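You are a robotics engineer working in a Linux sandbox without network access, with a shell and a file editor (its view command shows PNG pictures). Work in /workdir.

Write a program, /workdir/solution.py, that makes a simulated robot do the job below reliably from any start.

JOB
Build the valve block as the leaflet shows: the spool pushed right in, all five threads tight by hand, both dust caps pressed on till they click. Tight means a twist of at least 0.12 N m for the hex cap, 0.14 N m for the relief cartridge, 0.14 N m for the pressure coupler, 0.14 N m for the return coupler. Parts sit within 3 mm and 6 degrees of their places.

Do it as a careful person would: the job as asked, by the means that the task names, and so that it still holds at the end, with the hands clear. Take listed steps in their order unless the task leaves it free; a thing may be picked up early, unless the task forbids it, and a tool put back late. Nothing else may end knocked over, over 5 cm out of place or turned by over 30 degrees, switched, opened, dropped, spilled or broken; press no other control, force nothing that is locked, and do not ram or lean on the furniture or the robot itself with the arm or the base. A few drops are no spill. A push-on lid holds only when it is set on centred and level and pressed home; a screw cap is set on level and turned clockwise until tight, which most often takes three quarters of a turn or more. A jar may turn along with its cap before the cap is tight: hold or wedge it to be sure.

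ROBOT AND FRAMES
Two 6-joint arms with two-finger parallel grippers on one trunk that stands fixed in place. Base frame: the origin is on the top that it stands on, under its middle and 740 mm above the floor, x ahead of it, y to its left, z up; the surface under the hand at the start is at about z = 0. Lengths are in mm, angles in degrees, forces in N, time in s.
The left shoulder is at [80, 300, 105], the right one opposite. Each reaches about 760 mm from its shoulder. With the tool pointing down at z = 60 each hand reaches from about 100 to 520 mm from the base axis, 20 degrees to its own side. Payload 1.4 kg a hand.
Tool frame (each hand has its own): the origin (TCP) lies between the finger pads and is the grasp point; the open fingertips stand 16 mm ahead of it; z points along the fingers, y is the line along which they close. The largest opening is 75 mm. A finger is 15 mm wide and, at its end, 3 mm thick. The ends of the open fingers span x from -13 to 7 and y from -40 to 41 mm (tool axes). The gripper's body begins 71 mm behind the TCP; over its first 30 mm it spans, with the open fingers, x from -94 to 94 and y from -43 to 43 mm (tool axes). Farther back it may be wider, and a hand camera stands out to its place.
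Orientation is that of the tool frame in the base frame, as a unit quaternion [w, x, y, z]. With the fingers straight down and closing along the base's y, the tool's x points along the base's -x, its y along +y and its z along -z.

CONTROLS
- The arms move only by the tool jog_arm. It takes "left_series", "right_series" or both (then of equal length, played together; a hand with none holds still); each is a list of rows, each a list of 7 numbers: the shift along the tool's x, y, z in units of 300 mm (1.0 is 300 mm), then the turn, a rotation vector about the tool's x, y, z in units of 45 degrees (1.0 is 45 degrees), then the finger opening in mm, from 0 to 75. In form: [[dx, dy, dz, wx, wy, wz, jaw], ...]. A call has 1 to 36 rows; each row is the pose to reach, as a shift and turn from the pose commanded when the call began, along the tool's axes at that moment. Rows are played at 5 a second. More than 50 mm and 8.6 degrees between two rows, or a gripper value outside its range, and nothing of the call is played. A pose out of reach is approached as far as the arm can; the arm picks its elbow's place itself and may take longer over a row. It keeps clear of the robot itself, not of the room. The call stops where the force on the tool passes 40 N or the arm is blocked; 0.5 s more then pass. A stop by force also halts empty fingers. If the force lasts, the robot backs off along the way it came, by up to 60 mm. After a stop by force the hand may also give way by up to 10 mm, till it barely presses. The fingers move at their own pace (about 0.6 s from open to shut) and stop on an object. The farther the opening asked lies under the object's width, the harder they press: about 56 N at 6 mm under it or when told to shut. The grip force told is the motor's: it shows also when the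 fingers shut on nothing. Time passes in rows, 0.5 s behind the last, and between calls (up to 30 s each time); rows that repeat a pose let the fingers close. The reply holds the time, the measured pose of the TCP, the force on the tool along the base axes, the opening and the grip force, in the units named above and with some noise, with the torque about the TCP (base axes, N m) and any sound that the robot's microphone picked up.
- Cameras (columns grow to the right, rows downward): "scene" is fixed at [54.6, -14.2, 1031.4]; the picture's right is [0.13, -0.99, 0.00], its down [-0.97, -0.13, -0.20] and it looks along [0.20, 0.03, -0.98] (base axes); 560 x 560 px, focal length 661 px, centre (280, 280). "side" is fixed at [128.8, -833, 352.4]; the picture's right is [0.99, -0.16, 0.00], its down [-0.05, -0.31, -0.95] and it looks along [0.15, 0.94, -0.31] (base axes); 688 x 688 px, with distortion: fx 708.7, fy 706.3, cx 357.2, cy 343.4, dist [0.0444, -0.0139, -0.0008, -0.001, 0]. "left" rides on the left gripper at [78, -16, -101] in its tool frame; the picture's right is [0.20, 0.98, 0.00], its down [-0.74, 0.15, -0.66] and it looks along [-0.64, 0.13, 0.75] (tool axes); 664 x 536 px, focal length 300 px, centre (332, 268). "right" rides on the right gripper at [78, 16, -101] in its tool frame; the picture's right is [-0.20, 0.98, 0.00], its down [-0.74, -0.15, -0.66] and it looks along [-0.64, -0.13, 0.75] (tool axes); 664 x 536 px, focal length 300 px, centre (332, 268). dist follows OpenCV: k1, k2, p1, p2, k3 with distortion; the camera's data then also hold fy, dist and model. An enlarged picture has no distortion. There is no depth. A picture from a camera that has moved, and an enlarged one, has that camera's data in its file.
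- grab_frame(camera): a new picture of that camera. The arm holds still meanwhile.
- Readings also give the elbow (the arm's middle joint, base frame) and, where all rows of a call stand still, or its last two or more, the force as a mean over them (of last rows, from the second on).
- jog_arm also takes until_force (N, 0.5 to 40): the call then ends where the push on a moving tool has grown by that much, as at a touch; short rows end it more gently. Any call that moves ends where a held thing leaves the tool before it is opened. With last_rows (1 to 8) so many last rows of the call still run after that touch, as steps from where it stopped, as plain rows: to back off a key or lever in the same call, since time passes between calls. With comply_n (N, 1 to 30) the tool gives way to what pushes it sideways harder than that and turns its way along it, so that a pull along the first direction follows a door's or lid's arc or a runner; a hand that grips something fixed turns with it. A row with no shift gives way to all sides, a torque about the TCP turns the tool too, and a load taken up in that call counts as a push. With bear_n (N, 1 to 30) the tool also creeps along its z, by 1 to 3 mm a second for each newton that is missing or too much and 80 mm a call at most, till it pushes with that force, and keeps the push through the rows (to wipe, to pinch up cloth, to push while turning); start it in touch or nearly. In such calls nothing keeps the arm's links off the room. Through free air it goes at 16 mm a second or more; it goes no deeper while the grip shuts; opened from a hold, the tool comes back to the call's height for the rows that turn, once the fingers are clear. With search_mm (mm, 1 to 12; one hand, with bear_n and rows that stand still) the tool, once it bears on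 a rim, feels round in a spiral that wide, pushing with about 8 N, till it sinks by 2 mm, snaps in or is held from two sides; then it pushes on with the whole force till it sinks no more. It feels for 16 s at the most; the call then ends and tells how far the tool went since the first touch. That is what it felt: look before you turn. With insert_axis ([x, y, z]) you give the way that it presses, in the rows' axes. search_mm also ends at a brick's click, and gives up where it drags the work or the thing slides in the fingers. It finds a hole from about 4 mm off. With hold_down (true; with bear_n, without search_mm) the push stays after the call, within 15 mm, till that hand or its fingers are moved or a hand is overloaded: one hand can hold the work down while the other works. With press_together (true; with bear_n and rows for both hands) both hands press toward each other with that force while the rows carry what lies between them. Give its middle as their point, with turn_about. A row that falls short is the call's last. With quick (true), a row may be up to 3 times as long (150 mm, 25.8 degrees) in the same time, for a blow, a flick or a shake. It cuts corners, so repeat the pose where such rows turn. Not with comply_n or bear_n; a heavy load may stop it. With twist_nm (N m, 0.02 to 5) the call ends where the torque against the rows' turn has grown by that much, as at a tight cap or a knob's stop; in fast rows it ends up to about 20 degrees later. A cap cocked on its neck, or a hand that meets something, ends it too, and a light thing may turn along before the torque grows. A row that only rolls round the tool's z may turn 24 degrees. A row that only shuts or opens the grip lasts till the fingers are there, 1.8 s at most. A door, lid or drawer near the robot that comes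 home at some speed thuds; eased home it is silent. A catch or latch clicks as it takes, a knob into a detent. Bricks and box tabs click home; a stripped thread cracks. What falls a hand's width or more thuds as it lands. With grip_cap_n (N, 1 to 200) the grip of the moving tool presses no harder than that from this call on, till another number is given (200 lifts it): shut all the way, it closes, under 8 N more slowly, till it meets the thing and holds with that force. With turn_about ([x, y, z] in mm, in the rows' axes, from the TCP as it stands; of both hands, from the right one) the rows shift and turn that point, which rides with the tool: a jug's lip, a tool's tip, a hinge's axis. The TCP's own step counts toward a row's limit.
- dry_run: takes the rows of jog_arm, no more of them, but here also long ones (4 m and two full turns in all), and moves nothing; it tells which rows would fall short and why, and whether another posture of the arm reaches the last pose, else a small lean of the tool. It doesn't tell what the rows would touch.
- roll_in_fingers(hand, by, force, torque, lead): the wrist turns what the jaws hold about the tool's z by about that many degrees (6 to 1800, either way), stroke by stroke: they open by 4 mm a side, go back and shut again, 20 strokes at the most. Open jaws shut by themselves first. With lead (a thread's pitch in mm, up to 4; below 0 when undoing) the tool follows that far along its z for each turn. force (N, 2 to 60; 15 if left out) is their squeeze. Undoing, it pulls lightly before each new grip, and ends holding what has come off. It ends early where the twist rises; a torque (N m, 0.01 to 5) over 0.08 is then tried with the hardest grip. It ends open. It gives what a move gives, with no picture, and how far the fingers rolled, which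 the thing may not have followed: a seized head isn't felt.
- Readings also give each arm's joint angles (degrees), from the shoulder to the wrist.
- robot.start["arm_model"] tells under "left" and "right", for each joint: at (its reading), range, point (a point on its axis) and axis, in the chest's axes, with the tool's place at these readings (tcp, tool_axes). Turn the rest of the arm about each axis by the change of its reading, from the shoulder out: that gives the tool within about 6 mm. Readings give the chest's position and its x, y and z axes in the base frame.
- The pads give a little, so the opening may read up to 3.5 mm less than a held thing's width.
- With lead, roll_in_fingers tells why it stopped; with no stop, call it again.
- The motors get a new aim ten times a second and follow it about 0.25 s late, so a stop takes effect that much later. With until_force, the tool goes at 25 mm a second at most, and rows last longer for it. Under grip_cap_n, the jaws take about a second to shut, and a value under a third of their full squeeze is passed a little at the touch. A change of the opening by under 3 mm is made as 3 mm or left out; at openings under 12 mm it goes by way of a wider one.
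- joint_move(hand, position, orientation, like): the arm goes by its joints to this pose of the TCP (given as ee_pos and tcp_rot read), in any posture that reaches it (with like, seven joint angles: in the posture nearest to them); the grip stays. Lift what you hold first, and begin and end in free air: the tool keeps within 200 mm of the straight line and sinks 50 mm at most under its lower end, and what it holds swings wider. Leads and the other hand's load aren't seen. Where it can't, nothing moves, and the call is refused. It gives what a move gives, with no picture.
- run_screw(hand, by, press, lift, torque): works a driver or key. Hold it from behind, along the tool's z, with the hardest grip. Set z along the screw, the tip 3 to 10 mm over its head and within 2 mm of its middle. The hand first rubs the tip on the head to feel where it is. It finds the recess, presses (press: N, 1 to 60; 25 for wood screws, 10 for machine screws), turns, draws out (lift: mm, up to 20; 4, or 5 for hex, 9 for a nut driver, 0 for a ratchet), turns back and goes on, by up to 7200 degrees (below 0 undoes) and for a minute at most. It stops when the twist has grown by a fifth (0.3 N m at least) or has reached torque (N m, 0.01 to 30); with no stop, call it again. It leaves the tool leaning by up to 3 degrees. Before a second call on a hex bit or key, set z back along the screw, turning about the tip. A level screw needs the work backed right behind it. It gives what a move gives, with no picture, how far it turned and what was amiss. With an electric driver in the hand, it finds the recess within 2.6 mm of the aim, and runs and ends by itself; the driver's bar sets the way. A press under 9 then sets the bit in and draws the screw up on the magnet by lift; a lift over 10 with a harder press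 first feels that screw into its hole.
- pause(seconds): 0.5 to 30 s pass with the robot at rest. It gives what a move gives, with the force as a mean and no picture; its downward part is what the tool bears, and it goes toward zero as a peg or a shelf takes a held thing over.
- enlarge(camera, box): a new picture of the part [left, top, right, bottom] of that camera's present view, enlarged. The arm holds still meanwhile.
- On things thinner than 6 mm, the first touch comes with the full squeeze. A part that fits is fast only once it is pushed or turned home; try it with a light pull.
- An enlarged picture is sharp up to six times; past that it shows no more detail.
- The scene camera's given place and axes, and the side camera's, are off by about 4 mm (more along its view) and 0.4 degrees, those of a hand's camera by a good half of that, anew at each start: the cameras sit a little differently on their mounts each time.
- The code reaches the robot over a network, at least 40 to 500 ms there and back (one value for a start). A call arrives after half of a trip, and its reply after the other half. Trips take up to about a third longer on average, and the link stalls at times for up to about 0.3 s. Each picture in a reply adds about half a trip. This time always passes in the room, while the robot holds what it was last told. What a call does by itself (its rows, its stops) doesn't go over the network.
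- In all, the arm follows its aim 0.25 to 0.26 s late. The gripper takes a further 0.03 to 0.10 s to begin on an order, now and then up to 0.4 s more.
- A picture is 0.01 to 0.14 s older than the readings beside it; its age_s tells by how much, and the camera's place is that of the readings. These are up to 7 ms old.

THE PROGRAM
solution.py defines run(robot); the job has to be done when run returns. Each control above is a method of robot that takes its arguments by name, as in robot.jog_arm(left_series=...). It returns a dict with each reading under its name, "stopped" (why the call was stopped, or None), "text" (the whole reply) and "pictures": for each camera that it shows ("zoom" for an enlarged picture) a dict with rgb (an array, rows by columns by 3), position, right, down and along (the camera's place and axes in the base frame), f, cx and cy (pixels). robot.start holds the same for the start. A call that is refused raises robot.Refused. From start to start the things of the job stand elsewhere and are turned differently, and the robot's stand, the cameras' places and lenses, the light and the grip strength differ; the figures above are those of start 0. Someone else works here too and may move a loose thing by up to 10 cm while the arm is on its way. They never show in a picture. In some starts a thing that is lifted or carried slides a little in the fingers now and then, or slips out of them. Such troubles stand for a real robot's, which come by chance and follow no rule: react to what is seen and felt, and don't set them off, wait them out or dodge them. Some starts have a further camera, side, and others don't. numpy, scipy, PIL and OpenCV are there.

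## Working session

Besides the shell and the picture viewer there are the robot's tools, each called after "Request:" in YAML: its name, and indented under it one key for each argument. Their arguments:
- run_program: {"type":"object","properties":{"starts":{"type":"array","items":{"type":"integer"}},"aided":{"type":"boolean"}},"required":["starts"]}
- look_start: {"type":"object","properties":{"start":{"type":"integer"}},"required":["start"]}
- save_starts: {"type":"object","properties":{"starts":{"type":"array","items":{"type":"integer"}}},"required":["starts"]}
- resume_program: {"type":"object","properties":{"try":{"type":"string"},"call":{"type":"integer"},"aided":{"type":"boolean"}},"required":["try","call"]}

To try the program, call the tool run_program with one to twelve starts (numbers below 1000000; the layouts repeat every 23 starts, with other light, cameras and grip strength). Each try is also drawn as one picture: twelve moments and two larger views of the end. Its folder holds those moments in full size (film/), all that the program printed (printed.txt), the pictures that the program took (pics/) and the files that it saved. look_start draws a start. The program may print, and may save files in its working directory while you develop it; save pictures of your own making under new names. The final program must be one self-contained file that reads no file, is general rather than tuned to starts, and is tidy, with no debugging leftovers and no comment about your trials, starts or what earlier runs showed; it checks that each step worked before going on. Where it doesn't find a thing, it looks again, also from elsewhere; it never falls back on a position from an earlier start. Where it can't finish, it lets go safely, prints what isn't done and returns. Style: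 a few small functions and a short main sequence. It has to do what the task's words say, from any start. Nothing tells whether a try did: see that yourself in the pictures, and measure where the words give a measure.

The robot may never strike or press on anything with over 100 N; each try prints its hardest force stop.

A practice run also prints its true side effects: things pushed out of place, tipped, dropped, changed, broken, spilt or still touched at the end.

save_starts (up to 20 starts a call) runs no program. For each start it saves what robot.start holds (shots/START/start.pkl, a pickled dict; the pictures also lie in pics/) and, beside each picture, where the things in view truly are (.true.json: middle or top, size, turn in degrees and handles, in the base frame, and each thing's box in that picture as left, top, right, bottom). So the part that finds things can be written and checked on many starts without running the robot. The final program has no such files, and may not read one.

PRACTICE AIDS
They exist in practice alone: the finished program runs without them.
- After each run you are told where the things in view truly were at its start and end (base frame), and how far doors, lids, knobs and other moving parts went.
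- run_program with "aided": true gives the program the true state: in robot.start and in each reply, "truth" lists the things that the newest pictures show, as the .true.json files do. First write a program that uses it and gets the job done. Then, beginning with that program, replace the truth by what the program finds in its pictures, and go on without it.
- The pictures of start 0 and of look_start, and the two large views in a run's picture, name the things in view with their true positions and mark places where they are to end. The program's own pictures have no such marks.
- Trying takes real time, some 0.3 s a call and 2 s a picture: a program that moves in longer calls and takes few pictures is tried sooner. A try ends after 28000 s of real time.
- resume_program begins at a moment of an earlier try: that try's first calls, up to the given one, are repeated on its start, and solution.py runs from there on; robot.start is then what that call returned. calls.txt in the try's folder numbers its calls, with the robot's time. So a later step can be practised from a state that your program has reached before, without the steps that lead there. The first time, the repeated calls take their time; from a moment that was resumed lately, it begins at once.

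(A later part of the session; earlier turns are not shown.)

Request:
run_program:
  starts: [224,225,226,227,228,229,230,231,232,233,234,235]

```text
start 224: the program ran to its end; ended at 2084 s after 1202 calls; force stops 0; side effects: none; picture: runs/030_start224/film.png
truly, at the start (base frame, mm): poppet middle [284.0, 135.0, 9.0], turned 79.0 degrees; poppet spring middle [375.0, 32.0, 8.0], turned -177.0 degrees; poppet middle [411.0, 38.0, 9.0], turned -154.0 degrees; poppet spring middle [162.0, 228.0, 8.0], turned -95.0 degrees; control spool middle [225.0, -218.0, 23.0], turned 180.0 degrees; hex cap middle [411.0, 212.0, 10.0], turned 61.0 degrees; hex cap middle [396.0, 150.0, 10.0], turned -95.0 degrees; relief cartridge middle [389.0, -281.0, 13.0], turned 114.0 degrees; pressure coupler middle [122.0, 41.0, 12.0], turned 160.0 degrees; return coupler middle [131.0, -131.0, 14.0], turned 1.0 degrees; dust cap middle [170.0, 311.0, 9.0], turned 144.0 degrees; dust cap middle [380.0, 394.0, 11.0], turned 173.0 degrees; leaflet middle [578.0, 116.0, 133.0], turned -87.0 degrees; valve block middle [275.0, 30.0, 34.0], turned -90.0 degrees; seal box middle [703.0, 445.0, 30.0], turned -100.0 degrees; carton middle [695.0, -480.0, 55.0], turned -89.0 degrees
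truly, at the end (base frame, mm): poppet spring middle [247.0, 32.0, 44.0], turned -33.0 degrees; control spool middle [275.0, -28.0, 38.0], turned 180.0 degrees; hex cap middle [247.0, 32.0, 62.0], turned -6.0 degrees; hex cap middle [247.0, 82.0, 62.0], turned -50.0 degrees; relief cartridge middle [247.0, -20.0, 69.0], turned 112.0 degrees; pressure coupler middle [304.0, 60.0, 72.0], turned -22.0 degrees; return coupler middle [304.0, 0.0, 77.0], turned -151.0 degrees; dust cap middle [304.0, 60.0, 88.0], turned -61.0 degrees; dust cap middle [304.0, 0.0, 105.0], turned 108.0 degrees

start 225: the program ran to its end; ended at 2514 s after 1344 calls; force stops 0; side effects: none; picture: runs/030_start225/film.png
truly, at the start (base frame, mm): poppet middle [303.0, -36.0, 9.0], turned -109.0 degrees; poppet spring middle [201.0, -108.0, 8.0], turned 87.0 degrees; poppet middle [149.0, -338.0, 9.0], turned 81.0 degrees; poppet spring middle [175.0, -225.0, 8.0], turned 158.0 degrees; control spool middle [225.0, -418.0, 23.0], turned 180.0 degrees; hex cap middle [415.0, 97.0, 10.0], turned 8.0 degrees; hex cap middle [405.0, -3.0, 10.0], turned -132.0 degrees; relief cartridge middle [133.0, -93.0, 13.0], turned -9.0 degrees; pressure coupler middle [528.0, -466.0, 12.0], turned 45.0 degrees; return coupler middle [400.0, -195.0, 14.0], turned 76.0 degrees; dust cap middle [68.0, 119.0, 9.0], turned 75.0 degrees; dust cap middle [318.0, 237.0, 11.0], turned 137.0 degrees; valve block middle [275.0, -170.0, 34.0], turned -90.0 degrees; leaflet middle [578.0, -162.0, 133.0], turned -84.0 degrees; seal box middle [695.0, 380.0, 30.0], turned -94.0 degrees; seal box middle [703.0, 245.0, 30.0], turned -100.0 degrees
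truly, at the end (base frame, mm): poppet middle [247.0, -117.0, 27.0], turned -66.0 degrees; poppet spring middle [248.0, -167.0, 44.0], turned -166.0 degrees; poppet spring middle [247.0, -118.0, 44.0], turned 98.0 degrees; control spool middle [275.0, -228.0, 38.0], turned 180.0 degrees; hex cap middle [247.0, -118.0, 62.0], turned 60.0 degrees; hex cap middle [247.0, -168.0, 62.0], turned -150.0 degrees; relief cartridge middle [247.0, -220.0, 69.0], turned 83.0 degrees; pressure coupler middle [304.0, -140.0, 72.0], turned -39.0 degrees; return coupler middle [304.0, -200.0, 77.0], turned 142.0 degrees; dust cap middle [304.0, -140.0, 88.0], turned 2.0 degrees; dust cap middle [304.0, -200.0, 105.0], turned 96.0 degrees

start 226: the program ran to its end; ended at 2614 s after 1393 calls; force stops 0; side effects: none; picture: runs/030_start226/film.png
truly, at the start (base frame, mm): poppet middle [128.0, 229.0, 9.0], turned 127.0 degrees; poppet spring middle [301.0, 217.0, 8.0], turned -17.0 degrees; poppet middle [135.0, 112.0, 9.0], turned 61.0 degrees; poppet spring middle [191.0, 198.0, 8.0], turned 44.0 degrees; control spool middle [175.0, -168.0, 23.0], turned 180.0 degrees; hex cap middle [379.0, 372.0, 10.0], turned 24.0 degrees; hex cap middle [385.0, 303.0, 10.0], turned -140.0 degrees; relief cartridge middle [119.0, 18.0, 13.0], turned 91.0 degrees; pressure coupler middle [221.0, -165.0, 12.0], turned 130.0 degrees; return coupler middle [62.0, -132.0, 14.0], turned -8.0 degrees; dust cap middle [-12.0, 292.0, 9.0], turned 86.0 degrees; dust cap middle [143.0, 466.0, 11.0], turned 23.0 degrees; leaflet middle [478.0, 38.0, 133.0], turned -105.0 degrees; valve block middle [225.0, 80.0, 34.0], turned -90.0 degrees; carton middle [645.0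, -430.0, 55.0], turned -89.0 degrees; seal box middle [653.0, 495.0, 30.0], turned -100.0 degrees
truly, at the end (base frame, mm): poppet middle [197.0, 132.0, 27.0], turned 80.0 degrees; poppet spring middle [196.0, 83.0, 44.0], turned -27.0 degrees; poppet middle [197.0, 82.0, 27.0], turned 101.0 degrees; poppet spring middle [197.0, 133.0, 44.0], turned -46.0 degrees; control spool middle [225.0, 22.0, 38.0], turned 180.0 degrees; hex cap middle [197.0, 132.0, 62.0], turned -50.0 degrees; hex cap middle [197.0, 82.0, 62.0], turned 120.0 degrees; relief cartridge middle [197.0, 30.0, 69.0], turned -140.0 degrees; pressure coupler middle [254.0, 110.0, 72.0], turned 91.0 degrees; return coupler middle [254.0, 50.0, 77.0], turned 146.0 degrees; dust cap middle [254.0, 110.0, 88.0], turned -55.0 degrees; dust cap middle [254.0, 50.0, 105.0], turned -148.0 degrees
relief cartridge at RV: the right arm finds no free way

start 227: the program ran to its end; ended at 3238 s after 1773 calls; force stops 0; side effects: none; picture: runs/030_start227/film.png
truly, at the start (base frame, mm): poppet middle [166.0, 503.0, 9.0], turned 133.0 degrees; poppet spring middle [192.0, 157.0, 7.0], turned -100.0 degrees; poppet middle [237.0, 248.0, 7.0], turned 2.0 degrees; poppet spring middle [390.0, 118.0, 8.0], turned -150.0 degrees; control spool middle [225.0, -118.0, 23.0], turned 180.0 degrees; hex cap middle [404.0, 279.0, 10.0], turned -102.0 degrees; hex cap middle [421.0, 200.0, 10.0], turned 156.0 degrees; relief cartridge middle [394.0, 25.0, 13.0], turned 64.0 degrees; pressure coupler middle [268.0, -89.0, 12.0], turned -95.0 degrees; return coupler middle [65.0, -105.0, 14.0], turned 51.0 degrees; dust cap middle [142.0, 292.0, 9.0], turned -18.0 degrees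; dust cap middle [258.0, 405.0, 12.0], turned 75.0 degrees; valve block middle [275.0, 130.0, 34.0], turned -90.0 degrees; leaflet middle [583.0, 158.0, 133.0], turned -86.0 degrees; carton middle [695.0, -380.0, 55.0], turned -89.0 degrees; seal box middle [703.0, 545.0, 30.0], turned -100.0 degrees
truly, at the end (base frame, mm): poppet middle [248.0, 182.0, 27.0], turned 93.0 degrees; poppet spring middle [247.0, 133.0, 44.0], turned -165.0 degrees; poppet middle [247.0, 132.0, 27.0], turned 21.0 degrees; poppet spring middle [247.0, 182.0, 44.0], turned -143.0 degrees; control spool middle [275.0, 72.0, 38.0], turned 180.0 degrees; hex cap middle [247.0, 182.0, 62.0], turned 150.0 degrees; hex cap middle [247.0, 132.0, 62.0], turned -160.0 degrees; relief cartridge middle [247.0, 80.0, 69.0], turned -140.0 degrees; pressure coupler middle [304.0, 160.0, 72.0], turned -139.0 degrees; return coupler middle [304.0, 100.0, 77.0], turned -154.0 degrees; dust cap middle [304.0, 160.0, 88.0], turned -44.0 degrees; dust cap middle [304.0, 100.0, 105.0], turned 146.0 degrees
return coupler at T: the return coupler isn't where it was

start 228: the program ran to its end; ended at 5018 s after 1835 calls; force stops 0; side effects: none; picture: runs/030_start228/film.png
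truly, at the start (base frame, mm): poppet middle [318.0, 135.0, 9.0], turned 96.0 degrees; poppet spring middle [279.0, 255.0, 8.0], turned -109.0 degrees; poppet middle [235.0, 98.0, 9.0], turned -171.0 degrees; poppet spring middle [300.0, -106.0, 10.0], turned 149.0 degrees; control spool middle [175.0, -268.0, 23.0], turned 180.0 degrees; hex cap middle [390.0, 225.0, 10.0], turned -2.0 degrees; hex cap middle [336.0, 60.0, 10.0], turned 58.0 degrees; relief cartridge middle [177.0, 90.0, 13.0], turned 132.0 degrees; pressure coupler middle [347.0, -9.0, 12.0], turned 98.0 degrees; return coupler middle [57.0, -136.0, 14.0], turned 44.0 degrees; dust cap middle [41.0, 178.0, 9.0], turned -59.0 degrees; dust cap middle [132.0, 351.0, 11.0], turned 157.0 degrees; leaflet middle [530.0, -76.0, 133.0], turned -96.0 degrees; seal box middle [653.0, 395.0, 30.0], turned -100.0 degrees; valve block middle [225.0, -20.0, 34.0], turned -90.0 degrees; carton middle [645.0, -530.0, 55.0], turned -89.0 degrees
truly, at the end (base frame, mm): poppet middle [198.0, 33.0, 27.0], turned 51.0 degrees; poppet spring middle [197.0, 33.0, 44.0], turned -120.0 degrees; poppet middle [197.0, -17.0, 27.0], turned 78.0 degrees; poppet spring middle [197.0, -17.0, 44.0], turned 180.0 degrees; control spool middle [225.0, -78.0, 38.0], turned 180.0 degrees; hex cap middle [197.0, -18.0, 62.0], turned -60.0 degrees; hex cap middle [197.0, 32.0, 62.0], turned 79.0 degrees; relief cartridge middle [197.0, -70.0, 69.0], turned 91.0 degrees; pressure coupler middle [254.0, 10.0, 72.0], turned -30.0 degrees; return coupler middle [254.0, -50.0, 77.0], turned -137.0 degrees; dust cap middle [41.0, 178.0, 9.0], turned -59.0 degrees; dust cap middle [147.0, 256.0, 11.0], turned 154.0 degrees
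red dust cap at P: neither hand gets to the red dust cap
red dust cap at P: neither hand gets to the red dust cap
red dust cap at P: neither hand gets to the red dust cap
red dust cap at P: neither hand gets to the red dust cap
red dust cap at P: neither hand gets to the red dust cap
red dust cap at P: neither hand gets to the red dust cap
red dust cap at P: neither hand gets to the red dust cap
red dust cap at P: neither hand gets to the red dust cap
red dust cap at P: neither hand gets to the red dust cap
red dust cap at P: neither hand can take the red dust cap to its place
red dust cap at P: neither hand can take the red dust cap to its place
red dust cap at P: neither hand can take the red dust cap to its place
Giving up: the red dust cap at P could not be fitted. Not done: red dust cap at P, blue dust cap at T.

start 229: the program ran to its end; ended at 2193 s after 1291 calls; force stops 0; side effects: none; picture: runs/030_start229/film.png
truly, at the start (base frame, mm): poppet middle [148.0, 430.0, 9.0], turned -47.0 degrees; poppet spring middle [189.0, 388.0, 8.0], turned -43.0 degrees; poppet middle [276.0, 350.0, 9.0], turned 17.0 degrees; poppet spring middle [141.0, 119.0, 8.0], turned 69.0 degrees; control spool middle [225.0, -168.0, 23.0], turned 180.0 degrees; hex cap middle [387.0, 379.0, 10.0], turned -103.0 degrees; hex cap middle [405.0, 130.0, 10.0], turned -176.0 degrees; relief cartridge middle [155.0, -160.0, 13.0], turned -169.0 degrees; pressure coupler middle [278.0, -153.0, 12.0], turned 150.0 degrees; return coupler middle [395.0, -45.0, 14.0], turned 82.0 degrees; dust cap middle [141.0, 281.0, 9.0], turned 80.0 degrees; dust cap middle [146.0, 353.0, 11.0], turned 54.0 degrees; leaflet middle [590.0, 127.0, 133.0], turned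 -89.0 degrees; valve block middle [275.0, 80.0, 34.0], turned -90.0 degrees; carton middle [695.0, -430.0, 55.0], turned -89.0 degrees; seal box middle [703.0, 495.0, 30.0], turned -100.0 degrees
truly, at the end (base frame, mm): poppet middle [247.0, 132.0, 27.0], turned -165.0 degrees; poppet spring middle [246.0, 82.0, 44.0], turned -164.0 degrees; poppet middle [247.0, 82.0, 27.0], turned -100.0 degrees; control spool middle [275.0, 22.0, 38.0], turned 180.0 degrees; hex cap middle [247.0, 82.0, 62.0], turned -170.0 degrees; hex cap middle [247.0, 132.0, 62.0], turned -160.0 degrees; relief cartridge middle [247.0, 30.0, 69.0], turned 100.0 degrees; pressure coupler middle [304.0, 110.0, 72.0], turned -19.0 degrees; return coupler middle [304.0, 50.0, 77.0], turned -150.0 degrees; dust cap middle [304.0, 110.0, 88.0], turned -90.0 degrees; dust cap middle [304.0, 50.0, 105.0], turned 173.0 degrees

start 230: the program ran to its end; ended at 2282 s after 1321 calls; force stops 0; side effects: none; picture: runs/030_start230/film.png
truly, at the start (base frame, mm): poppet middle [389.0, 129.0, 9.0], turned -5.0 degrees; poppet spring middle [403.0, 54.0, 8.0], turned 37.0 degrees; poppet middle [198.0, -43.0, 9.0], turned -176.0 degrees; poppet spring middle [195.0, 34.0, 7.0], turned 87.0 degrees; control spool middle [225.0, -218.0, 23.0], turned 180.0 degrees; hex cap middle [325.0, 252.0, 18.0], turned -90.0 degrees; hex cap middle [380.0, 198.0, 10.0], turned 44.0 degrees; relief cartridge middle [140.0, 18.0, 13.0], turned 26.0 degrees; pressure coupler middle [280.0, -345.0, 12.0], turned 114.0 degrees; return coupler middle [409.0, -194.0, 14.0], turned -2.0 degrees; dust cap middle [174.0, 306.0, 9.0], turned 26.0 degrees; dust cap middle [222.0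, 357.0, 11.0], turned 74.0 degrees; valve block middle [275.0, 30.0, 34.0], turned -90.0 degrees; leaflet middle [597.0, 7.0, 133.0], turned -72.0 degrees; seal box middle [703.0, 445.0, 30.0], turned -100.0 degrees; carton middle [695.0, -480.0, 55.0], turned -89.0 degrees
truly, at the end (base frame, mm): poppet middle [247.0, 82.0, 27.0], turned 48.0 degrees; poppet spring middle [248.0, 82.0, 44.0], turned 48.0 degrees; poppet middle [247.0, 32.0, 27.0], turned 179.0 degrees; poppet spring middle [247.0, 32.0, 44.0], turned -66.0 degrees; control spool middle [275.0, -28.0, 38.0], turned 180.0 degrees; hex cap middle [247.0, 82.0, 62.0], turned -110.0 degrees; hex cap middle [247.0, 32.0, 62.0], turned 70.0 degrees; relief cartridge middle [247.0, -20.0, 69.0], turned 85.0 degrees; pressure coupler middle [304.0, 60.0, 72.0], turned -174.0 degrees; return coupler middle [304.0, 0.0, 77.0], turned -150.0 degrees; dust cap middle [304.0, 60.0, 88.0], turned 160.0 degrees; dust cap middle [304.0, 0.0, 105.0], turned -18.0 degrees

start 231: the program ran to its end; ended at 2082 s after 1227 calls; force stops 0; side effects: none; picture: runs/030_start231/film.png
truly, at the start (base frame, mm): poppet middle [139.0, -38.0, 9.0], turned 157.0 degrees; poppet spring middle [406.0, 174.0, 8.0], turned -120.0 degrees; poppet middle [138.0, -124.0, 9.0], turned -49.0 degrees; poppet spring middle [181.0, 1.0, 8.0], turned -114.0 degrees; control spool middle [225.0, -218.0, 23.0], turned 180.0 degrees; hex cap middle [394.0, 304.0, 10.0], turned 140.0 degrees; hex cap middle [383.0, 58.0, 10.0], turned -27.0 degrees; relief cartridge middle [376.0, -343.0, 13.0], turned 173.0 degrees; pressure coupler middle [379.0, -12.0, 12.0], turned 165.0 degrees; return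 coupler middle [394.0, -116.0, 14.0], turned -156.0 degrees; dust cap middle [147.0, 377.0, 9.0], turned -38.0 degrees; dust cap middle [398.0, 238.0, 11.0], turned -40.0 degrees; valve block middle [275.0, 30.0, 34.0], turned -90.0 degrees; leaflet middle [577.0, -21.0, 133.0], turned -98.0 degrees; seal box middle [703.0, 445.0, 30.0], turned -100.0 degrees; carton middle [695.0, -480.0, 55.0], turned -89.0 degrees
truly, at the end (base frame, mm): poppet middle [247.0, 32.0, 27.0], turned 178.0 degrees; poppet spring middle [247.0, 81.0, 44.0], turned 173.0 degrees; poppet middle [247.0, 82.0, 27.0], turned 89.0 degrees; poppet spring middle [247.0, 33.0, 44.0], turned 16.0 degrees; control spool middle [275.0, -28.0, 38.0], turned 180.0 degrees; hex cap middle [247.0, 32.0, 62.0], turned -19.0 degrees; hex cap middle [247.0, 82.0, 62.0], turned -110.0 degrees; relief cartridge middle [247.0, -20.0, 69.0], turned -138.0 degrees; pressure coupler middle [304.0, 60.0, 72.0], turned -26.0 degrees; return coupler middle [304.0, 0.0, 77.0], turned -160.0 degrees; dust cap middle [304.0, 60.0, 88.0], turned 95.0 degrees; dust cap middle [304.0, 0.0, 105.0], turned -83.0 degrees

start 232: the program ran to its end; ended at 2330 s after 1197 calls; force stops 0; side effects: none; picture: runs/030_start232/film.png
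truly, at the start (base frame, mm): poppet middle [354.0, 42.0, 9.0], turned 59.0 degrees; poppet spring middle [145.0, 125.0, 8.0], turned -104.0 degrees; poppet middle [356.0, 180.0, 9.0], turned 18.0 degrees; poppet spring middle [269.0, 384.0, 8.0], turned -65.0 degrees; control spool middle [225.0, -168.0, 23.0], turned 180.0 degrees; hex cap middle [371.0, 333.0, 10.0], turned -58.0 degrees; hex cap middle [429.0, 205.0, 10.0], turned -96.0 degrees; relief cartridge middle [285.0, -74.0, 15.0], turned 160.0 degrees; pressure coupler middle [392.0, 130.0, 12.0], turned 176.0 degrees; return coupler middle [152.0, -77.0, 14.0], turned -20.0 degrees; dust cap middle [137.0, 390.0, 9.0], turned -121.0 degrees; dust cap middle [435.0, 329.0, 11.0], turned 118.0 degrees; leaflet middle [571.0, 115.0, 133.0], turned -91.0 degrees; valve block middle [275.0, 80.0, 34.0], turned -90.0 degrees; carton middle [695.0, -430.0, 55.0], turned -89.0 degrees; seal box middle [703.0, 495.0, 30.0], turned -100.0 degrees
truly, at the end (base frame, mm): poppet middle [248.0, 133.0, 27.0], turned 28.0 degrees; poppet spring middle [248.0, 132.0, 44.0], turned 13.0 degrees; poppet middle [247.0, 82.0, 27.0], turned -17.0 degrees; poppet spring middle [248.0, 83.0, 44.0], turned -48.0 degrees; control spool middle [275.0, 22.0, 38.0], turned 180.0 degrees; hex cap middle [247.0, 82.0, 62.0], turned -124.0 degrees; hex cap middle [247.0, 132.0, 62.0], turned -40.0 degrees; relief cartridge middle [247.0, 30.0, 69.0], turned 77.0 degrees; pressure coupler middle [304.0, 110.0, 72.0], turned -10.0 degrees; return coupler middle [304.0, 50.0, 77.0], turned -150.0 degrees; dust cap middle [304.0, 110.0, 88.0], turned -31.0 degrees; dust cap middle [304.0, 50.0, 105.0], turned -141.0 degrees

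start 233: the program ran to its end; ended at 2658 s after 1474 calls; force stops 0; side effects: none; picture: runs/030_start233/film.png
truly, at the start (base frame, mm): poppet middle [157.0, 141.0, 9.0], turned 149.0 degrees; poppet spring middle [378.0, 108.0, 8.0], turned 127.0 degrees; poppet middle [222.0, -75.0, 9.0], turned 118.0 degrees; poppet spring middle [277.0, -73.0, 7.0], turned 169.0 degrees; control spool middle [225.0, -218.0, 23.0], turned 180.0 degrees; hex cap middle [376.0, 282.0, 10.0], turned 86.0 degrees; hex cap middle [375.0, 152.0, 10.0], turned -173.0 degrees; relief cartridge middle [127.0, 1.0, 13.0], turned -80.0 degrees; pressure coupler middle [276.0, -212.0, 12.0], turned -24.0 degrees; return coupler middle [412.0, -93.0, 14.0], turned 21.0 degrees; dust cap middle [204.0, 335.0, 9.0], turned 66.0 degrees; dust cap middle [145.0, 280.0, 11.0], turned -72.0 degrees; leaflet middle [590.0, 79.0, 133.0], turned -87.0 degrees; valve block middle [275.0, 30.0, 34.0], turned -90.0 degrees; seal box middle [703.0, 445.0, 30.0], turned -100.0 degrees; carton middle [695.0, -480.0, 55.0], turned -89.0 degrees
truly, at the end (base frame, mm): poppet middle [247.0, 32.0, 27.0], turned -167.0 degrees; poppet spring middle [247.0, 82.0, 44.0], turned 178.0 degrees; poppet middle [247.0, 82.0, 27.0], turned 152.0 degrees; poppet spring middle [247.0, 33.0, 44.0], turned 94.0 degrees; control spool middle [275.0, -28.0, 38.0], turned 180.0 degrees; hex cap middle [247.0, 82.0, 62.0], turned 10.0 degrees; hex cap middle [247.0, 32.0, 62.0], turned -100.0 degrees; relief cartridge middle [247.0, -20.0, 69.0], turned 100.0 degrees; pressure coupler middle [304.0, 60.0, 72.0], turned -141.0 degrees; return coupler middle [304.0, 0.0, 77.0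], turned -150.0 degrees; dust cap middle [304.0, 60.0, 88.0], turned -44.0 degrees; dust cap middle [304.0, 0.0, 105.0], turned 89.0 degrees
hex cap at CV2: the hex cap isn't where it was
relief cartridge at RV: the left arm was stopped: stopped in row 8 (left hand): the held thing left the tool; the commanded pose is now the measured one

start 234: the program ran to its end; ended at 2318 s after 1299 calls; force stops 0; side effects: none; picture: runs/030_start234/film.png
truly, at the start (base frame, mm): poppet middle [109.0, 18.0, 9.0], turned 98.0 degrees; poppet spring middle [318.0, 344.0, 8.0], turned -175.0 degrees; poppet middle [348.0, 196.0, 9.0], turned -160.0 degrees; poppet spring middle [320.0, 247.0, 8.0], turned 33.0 degrees; control spool middle [175.0, -168.0, 23.0], turned 180.0 degrees; hex cap middle [403.0, 277.0, 10.0], turned 36.0 degrees; hex cap middle [222.0, 203.0, 11.0], turned -140.0 degrees; relief cartridge middle [341.0, -49.0, 13.0], turned -173.0 degrees; pressure coupler middle [348.0, 60.0, 12.0], turned 144.0 degrees; return coupler middle [181.0, -68.0, 14.0], turned 41.0 degrees; dust cap middle [164.0, 406.0, 9.0], turned -114.0 degrees; dust cap middle [208.0, 477.0, 11.0], turned 46.0 degrees; leaflet middle [494.0, 29.0, 133.0], turned -89.0 degrees; carton middle [645.0, -430.0, 55.0], turned -89.0 degrees; valve block middle [225.0, 80.0, 34.0], turned -90.0 degrees; seal box middle [653.0, 495.0, 30.0], turned -100.0 degrees
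truly, at the end (base frame, mm): poppet middle [197.0, 83.0, 27.0], turned 123.0 degrees; poppet spring middle [197.0, 133.0, 44.0], turned 176.0 degrees; poppet middle [198.0, 132.0, 27.0], turned -106.0 degrees; poppet spring middle [197.0, 82.0, 44.0], turned -10.0 degrees; control spool middle [225.0, 22.0, 38.0], turned 180.0 degrees; hex cap middle [197.0, 132.0, 62.0], turned 0.0 degrees; hex cap middle [197.0, 82.0, 62.0], turned -61.0 degrees; relief cartridge middle [197.0, 30.0, 69.0], turned -40.0 degrees; pressure coupler middle [254.0, 110.0, 72.0], turned 91.0 degrees; return coupler middle [254.0, 50.0, 77.0], turned -143.0 degrees; dust cap middle [254.0, 110.0, 88.0], turned -146.0 degrees; dust cap middle [254.0, 50.0, 105.0], turned -41.0 degrees

start 235: the program ran to its end; ended at 3262 s after 1890 calls; force stops 0; side effects: none; picture: runs/030_start235/film.png
truly, at the start (base frame, mm): poppet middle [335.0, 205.0, 9.0], turned 145.0 degrees; poppet spring middle [374.0, 84.0, 8.0], turned -44.0 degrees; poppet middle [413.0, 83.0, 9.0], turned -142.0 degrees; poppet spring middle [134.0, -48.0, 8.0], turned -128.0 degrees; control spool middle [225.0, -318.0, 23.0], turned 180.0 degrees; hex cap middle [168.0, 187.0, 10.0], turned 49.0 degrees; hex cap middle [377.0, 131.0, 10.0], turned 24.0 degrees; relief cartridge middle [455.0, -229.0, 13.0], turned -95.0 degrees; pressure coupler middle [144.0, -227.0, 12.0], turned -72.0 degrees; return coupler middle [135.0, -137.0, 14.0], turned 171.0 degrees; dust cap middle [184.0, 310.0, 9.0], turned -28.0 degrees; dust cap middle [238.0, 279.0, 11.0], turned 31.0 degrees; valve block middle [275.0, -70.0, 34.0], turned -90.0 degrees; leaflet middle [571.0, 45.0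, 133.0], turned -95.0 degrees; seal box middle [703.0, 345.0, 30.0], turned -100.0 degrees; seal box middle [695.0, 480.0, 30.0], turned -94.0 degrees
truly, at the end (base frame, mm): poppet middle [247.0, -68.0, 27.0], turned 98.0 degrees; poppet spring middle [248.0, -18.0, 44.0], turned 140.0 degrees; poppet middle [247.0, -18.0, 27.0], turned -170.0 degrees; poppet spring middle [246.0, -68.0, 44.0], turned -115.0 degrees; control spool middle [275.0, -128.0, 38.0], turned 180.0 degrees; hex cap middle [247.0, -18.0, 62.0], turned -110.0 degrees; hex cap middle [247.0, -68.0, 62.0], turned -71.0 degrees; relief cartridge middle [247.0, -120.0, 69.0], turned -159.0 degrees; pressure coupler middle [304.0, -40.0, 72.0], turned 70.0 degrees; return coupler middle [290.0, -118.0, 74.0], turned -43.0 degrees; dust cap middle [184.0, 310.0, 9.0], turned -28.0 degrees; dust cap middle [238.0, 279.0, 11.0], turned 31.0 degrees
return coupler at T: the return coupler at T doesn't go in
Giving up: no return coupler is to be found. Not done: return coupler at T, red dust cap at P, blue dust cap at T.
```

```bash
cd /workdir; for d in runs/030*; do echo $d $(stat -c %y $d/pics/$(ls $d/pics | head -1) | cut -c12-19) $(stat -c %y $d/film.png | cut -c12-19); done; ls runs/030_start235/pics | wc -l; ls runs/030_start235/pics | grep png | tail -130 | tr '\n' ' '
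```

```text
runs/030_start224 00:00:00 00:00:00
runs/030_start225 00:00:00 00:00:00
runs/030_start226 00:00:00 00:00:00
runs/030_start227 00:00:00 00:00:00
runs/030_start228 00:00:00 00:00:00
runs/030_start229 00:00:00 00:00:00
runs/030_start230 00:00:00 00:00:00
runs/030_start231 00:00:00 00:00:00
runs/030_start232 00:00:00 00:00:00
runs/030_start233 00:00:00 00:00:00
runs/030_start234 00:00:00 00:00:00
runs/030_start235 00:00:00 00:00:00
772
1944_zoom.png 194_zoom.png 1951_zoom.png 1955_zoom.png 1959_zoom.png 195_zoom.png 1966_zoom.png 200_zoom.png 201_zoom.png 202_zoom.png 203_zoom.png 204_zoom.png 205_zoom.png 210_zoom.png 211_zoom.png 212_zoom.png 220_zoom.png 221_zoom.png 225_zoom.png 226_zoom.png 231_zoom.png 238_zoom.png 239_zoom.png 240_zoom.png 245_zoom.png 251_zoom.png 259_zoom.png 264_zoom.png 266_zoom.png 279_zoom.png 280_zoom.png 288_zoom.png 289_zoom.png 293_zoom.png 294_zoom.png 298_zoom.png 304_zoom.png 310_zoom.png 315_zoom.png 316_zoom.png 327_zoom.png 328_zoom.png 335_zoom.png 336_zoom.png 344_zoom.png 345_zoom.png 349_zoom.png 358_zoom.png 363_zoom.png 368_zoom.png 369_zoom.png 382_zoom.png 383_zoom.png 390_zoom.png 391_zoom.png 395_zoom.png 396_zoom.png 401_zoom.png 409_zoom.png 414_zoom.png 420_zoom.png 421_zoom.png 434_zoom.png 435_zoom.png 443_zoom.png 444_zoom.png 448_zoom.png 449_zoom.png 456_zoom.png 461_zoom.png 467_zoom.png 472_zoom.png 473_zoom.png 488_zoom.png 489_zoom.png 517_zoom.png 518_zoom.png 525_zoom.png 526_zoom.png 534_zoom.png 611_zoom.png 612_zoom.png 620_zoom.png 624_zoom.png 625_zoom.png 629_zoom.png 630_zoom.png 631_zoom.png 632_zoom.png 636_zoom.png 641_zoom.png 651_zoom.png 656_zoom.png 657_zoom.png 668_zoom.png 669_zoom.png 679_zoom.png 680_zoom.png 686_zoom.png 763_zoom.png 764_zoom.png 768_zoom.png 773_zoom.png 781_zoom.png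 786_zoom.png 787_zoom.png 802_zoom.png 803_zoom.png 810_zoom.png 811_zoom.png 816_zoom.png 890_zoom.png 891_zoom.png 895_zoom.png 901_zoom.png 906_zoom.png 911_zoom.png 912_zoom.png 941_zoom.png 942_zoom.png 949_zoom.png 950_zoom.png 954_zoom.png 965_zoom.png 970_zoom.png 974_zoom.png 983_zoom.png 988_zoom.png 995_zoom.png 999_zoom.png 
```

View /workdir/runs/030_start235/film.png

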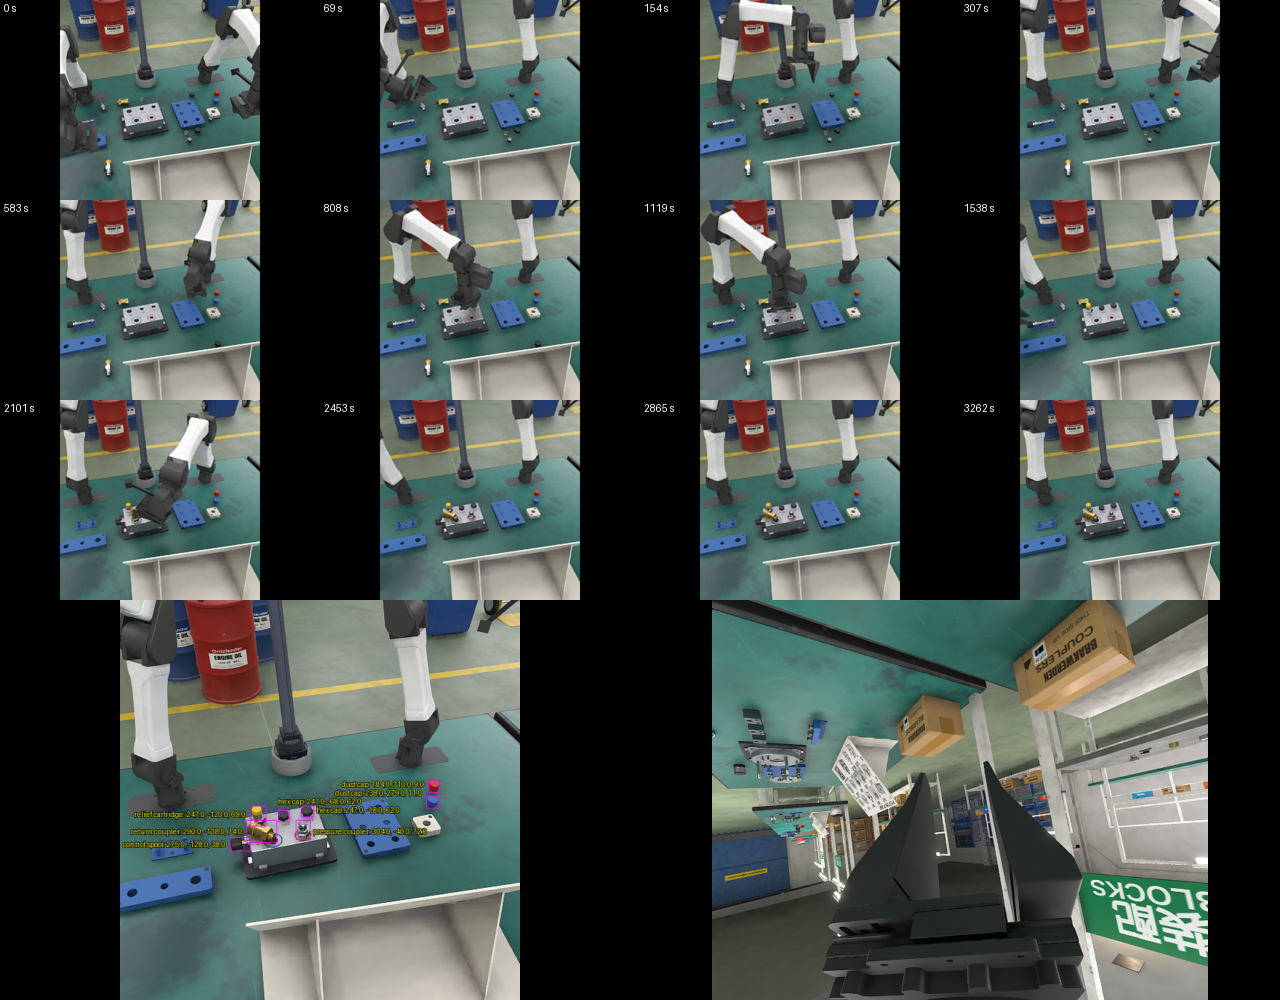

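View /workdir/runs/030_start228/film.png

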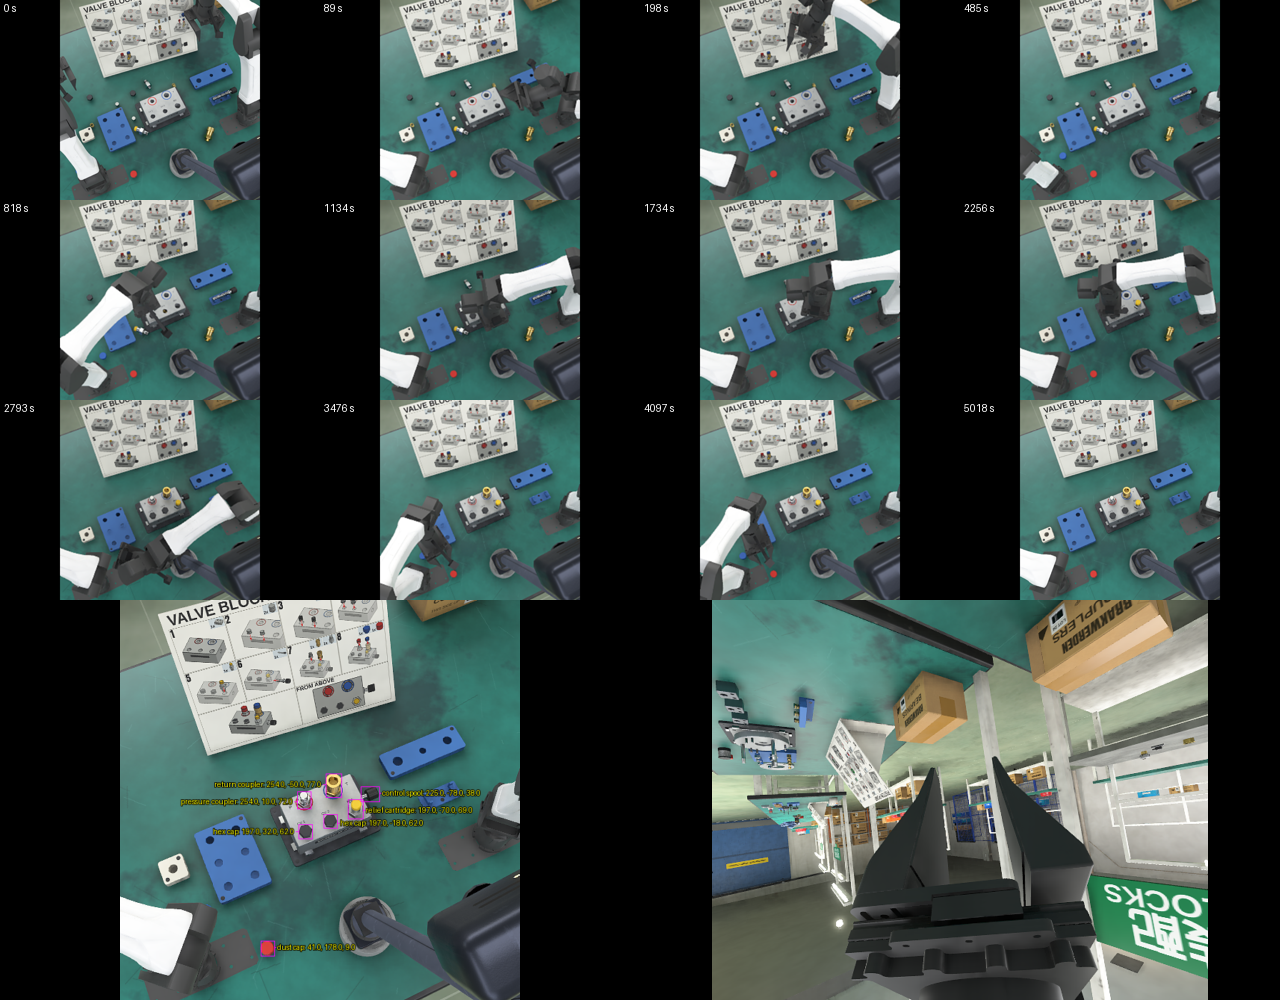

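```bash
cd /workdir; ls runs/030_start235/pics | grep png | sort -n | awk -F_ '$1>1130' | tr '\n' ' ' | sed 's/_zoom.png//g'; echo; awk '$1>1120 && $1<1420 && $4!="jog_arm"' runs/030_start235/calls.txt | awk '{printf "%s:%s:%s ",$1,$2,substr($4,1,3)}'; cat tmp/S
```

```text
1133 1141 1147 1152 1153 1167 1168 1211 1212 1237 1238 1274 1275 1293 1294 1336 1337 1368 1369 1373 1374 1378 1382 1383 1384 1388 1389 1390 1394 1398 1399 1400 1401 1402 1403 1407 1408 1409 1410 1417 1418 1419 1420 1421 1425 1426 1430 1431 1435 1436 1443 1444 1449 1453 1457 1464 1468 1475 1479 1486 1490 1494 1498 1505 1512 1519 1527 1534 1538 1539 1543 1544 1545 1546 1553 1554 1558 1565 1566 1567 1568 1569 1570 1574 1575 1579 1586 1587 1591 1598 1599 1600 1604 1605 1609 1613 1614 1621 1625 1633 1640 1647 1651 1655 1659 1663 1670 1677 1684 1691 1695 1699 1703 1704 1705 1709 1710 1711 1715 1722 1723 1724 1732 1733 1734 1735 1736 1737 1738 1742 1743 1747 1751 1758 1759 1760 1767 1768 1769 1773 1780 1787 1791 1796 1800 1804 1811 1815 1823 1827 1834 1841 1848 1852 1859 1863 1870 1874 1881 1888 1895 1899 1903 1907 1915 1919 1926 1933 1940 1944 1951 1955 1959 1966 
1140:2138.1:enl 1141:2138.5:enl 1166:2173.2:enl 1167:2173.7:enl 1202:2218.1:enl 1203:2218.6:enl 1221:2246.2:enl 1222:2246.6:enl 1264:2298.6:enl 1265:2299.1:enl 1289:2334.6:dry 1291:2340.6:joi 1292:2340.8:dry 1294:2345.2:joi 1295:2345.4:enl 1296:2345.9:enl 1297:2348.0:dry 1299:2350.9:joi 1300:2351.2:enl 1301:2351.6:enl 1302:2353.8:dry 1304:2356.6:joi 1305:2356.9:enl 1306:2360.4:dry 1308:2362.8:joi 1309:2363.2:enl 1310:2365.2:enl 1311:2368.2:enl 1312:2371.4:dry 1314:2374.4:joi 1315:2374.6:enl 1316:2375.9:enl 1317:2377.1:enl 1318:2378.7:dry 1320:2381.2:joi 1321:2381.5:enl 1322:2382.4:dry 1324:2385.8:joi 1325:2386.1:enl 1326:2387.8:enl 1327:2389.1:enl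 1328:2390.7:enl 1329:2392.0:enl 1330:2393.2:enl 1331:2394.7:dry 1333:2398.0:joi 1334:2398.2:enl 1335:2399.6:enl 1336:2401.2:enl 1337:2402.7:enl 1338:2404.5:dry 1340:2409.6:joi 1341:2409.9:dry 1343:2414.5:joi 1344:2414.8:enl 1345:2416.3:enl 1346:2417.9:enl 1347:2419.4:enl 1348:2420.6:enl 1349:2422.3:dry 1351:2426.4:joi 1352:2426.7:enl 1353:2427.6:enl 1354:2429.1:dry 1356:2431.6:joi 1357:2431.9:enl 1358:2432.5:enl 1359:2433.9:dry 1361:2437.7:joi 1362:2437.9:enl 1363:2438.9:enl 1364:2440.3:dry 1366:2444.9:joi 1367:2445.2:dry 1369:2449.6:joi 1370:2449.8:enl 1371:2450.6:enl 1372:2452.6:dry 1374:2457.3:joi 1375:2457.6:enl 1376:2458.5:dry 1378:2463.2:joi 1379:2463.4:enl 1380:2464.2:dry 1382:2469.5:joi 1383:2469.8:enl 1384:2470.8:dry 1386:2475.3:joi 1387:2475.6:dry 1389:2479.7:joi 1390:2480.0:enl 1391:2481.5:dry 1393:2488.3:joi 1394:2488.5:enl 1395:2489.1:dry 1397:2497.1:joi 1398:2497.3:dry 1400:2501.3:joi 1401:2501.6:enl 1402:2502.2:dry 1404:2505.7:joi 1405:2506.0:enl 1406:2506.7:dry 1408:2512.1:joi 1409:2512.4:dry 1411:2517.1:joi 1412:2517.4:enl 1413:2518.1:dry 1415:2522.7:joi 1416:2522.9:enl 1417:2523.5:dry 1419:2529.9:joi #!/usr/bin/env python3
import sys,cv2,numpy as np,os
run,cols,w=sys.argv[1],int(sys.argv[2]),int(sys.argv[3])
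if os.path.exists('/workdir/tmp/o.png'): os.remove('/workdir/tmp/o.png')
ims=[]
for n in sys.argv[4:]:
    r,n=(n.split(':') if ':' in n else (run,n))
    ims.append(cv2.resize(cv2.imread('/workdir/runs/%s/d%03d.jpg'%(r,int(n))),(w,w*536//664),interpolation=cv2.INTER_AREA))
ims+=[ims[0]*0]*(-len(ims)%cols)
cv2.imwrite('/workdir/tmp/o.png',np.vstack([np.hstack(ims[i:i+cols]) for i in range(0,len(ims),cols)]))
```

```bash
cd /workdir; cat > tmp/P <<'E'
#!/usr/bin/env python3
import sys,cv2,numpy as np
run,cols,w=sys.argv[1],int(sys.argv[2]),int(sys.argv[3])
ims=[]
for n in sys.argv[4:]:
    im=cv2.resize(cv2.imread('/workdir/runs/%s/pics/%s_zoom.png'%(run,n)),(w,w*536//664),interpolation=cv2.INTER_AREA);cv2.putText(im,n,(4,20),0,.7,(0,255,255),2);ims.append(im)
ims+=[ims[0]*0]*(-len(ims)%cols)
cv2.imwrite('/workdir/tmp/o.png',np.vstack([np.hstack(ims[i:i+cols]) for i in range(0,len(ims),cols)]))
E
chmod +x tmp/P; tmp/P 030_start235 5 280 1133 1141 1147 1152 1153 1168 1212 1238 1275 1294 1336 1337 1368 1369 1373 1374 1378 1382 1383 1384 1388 1389 1390 1394 1398; awk '$1>1095 && $1<1300 ' runs/030_start235/calls.txt | awk '{printf "%s:%s:%s ",$1,$2,substr($4,1,3)}' | tail -c 700
```

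```text
:2281.5:jog 1257:2282.5:jog 1258:2283.4:jog 1259:2285.4:jog 1260:2289.4:jog 1261:2293.3:jog 1262:2297.3:jog 1263:2298.3:jog 1264:2298.6:enl 1265:2299.1:enl 1266:2300.9:jog 1267:2301.8:jog 1268:2302.8:jog 1269:2303.8:jog 1270:2304.7:jog 1271:2305.7:jog 1272:2306.7:jog 1273:2307.6:jog 1274:2308.6:jog 1275:2309.6:jog 1276:2310.6:jog 1277:2311.5:jog 1278:2312.5:jog 1279:2313.5:jog 1280:2314.4:jog 1281:2316.5:jog 1282:2320.5:jog 1283:2324.6:jog 1284:2328.5:jog 1285:2329.5:jog 1286:2330.4:jog 1287:2331.6:jog 1288:2333.9:jog 1289:2334.6:dry 1290:2339.6:jog 1291:2340.6:joi 1292:2340.8:dry 1293:2344.2:jog 1294:2345.2:joi 1295:2345.4:enl 1296:2345.9:enl 1297:2348.0:dry 1298:2350.0:jog 1299:2350.9:joi 
```

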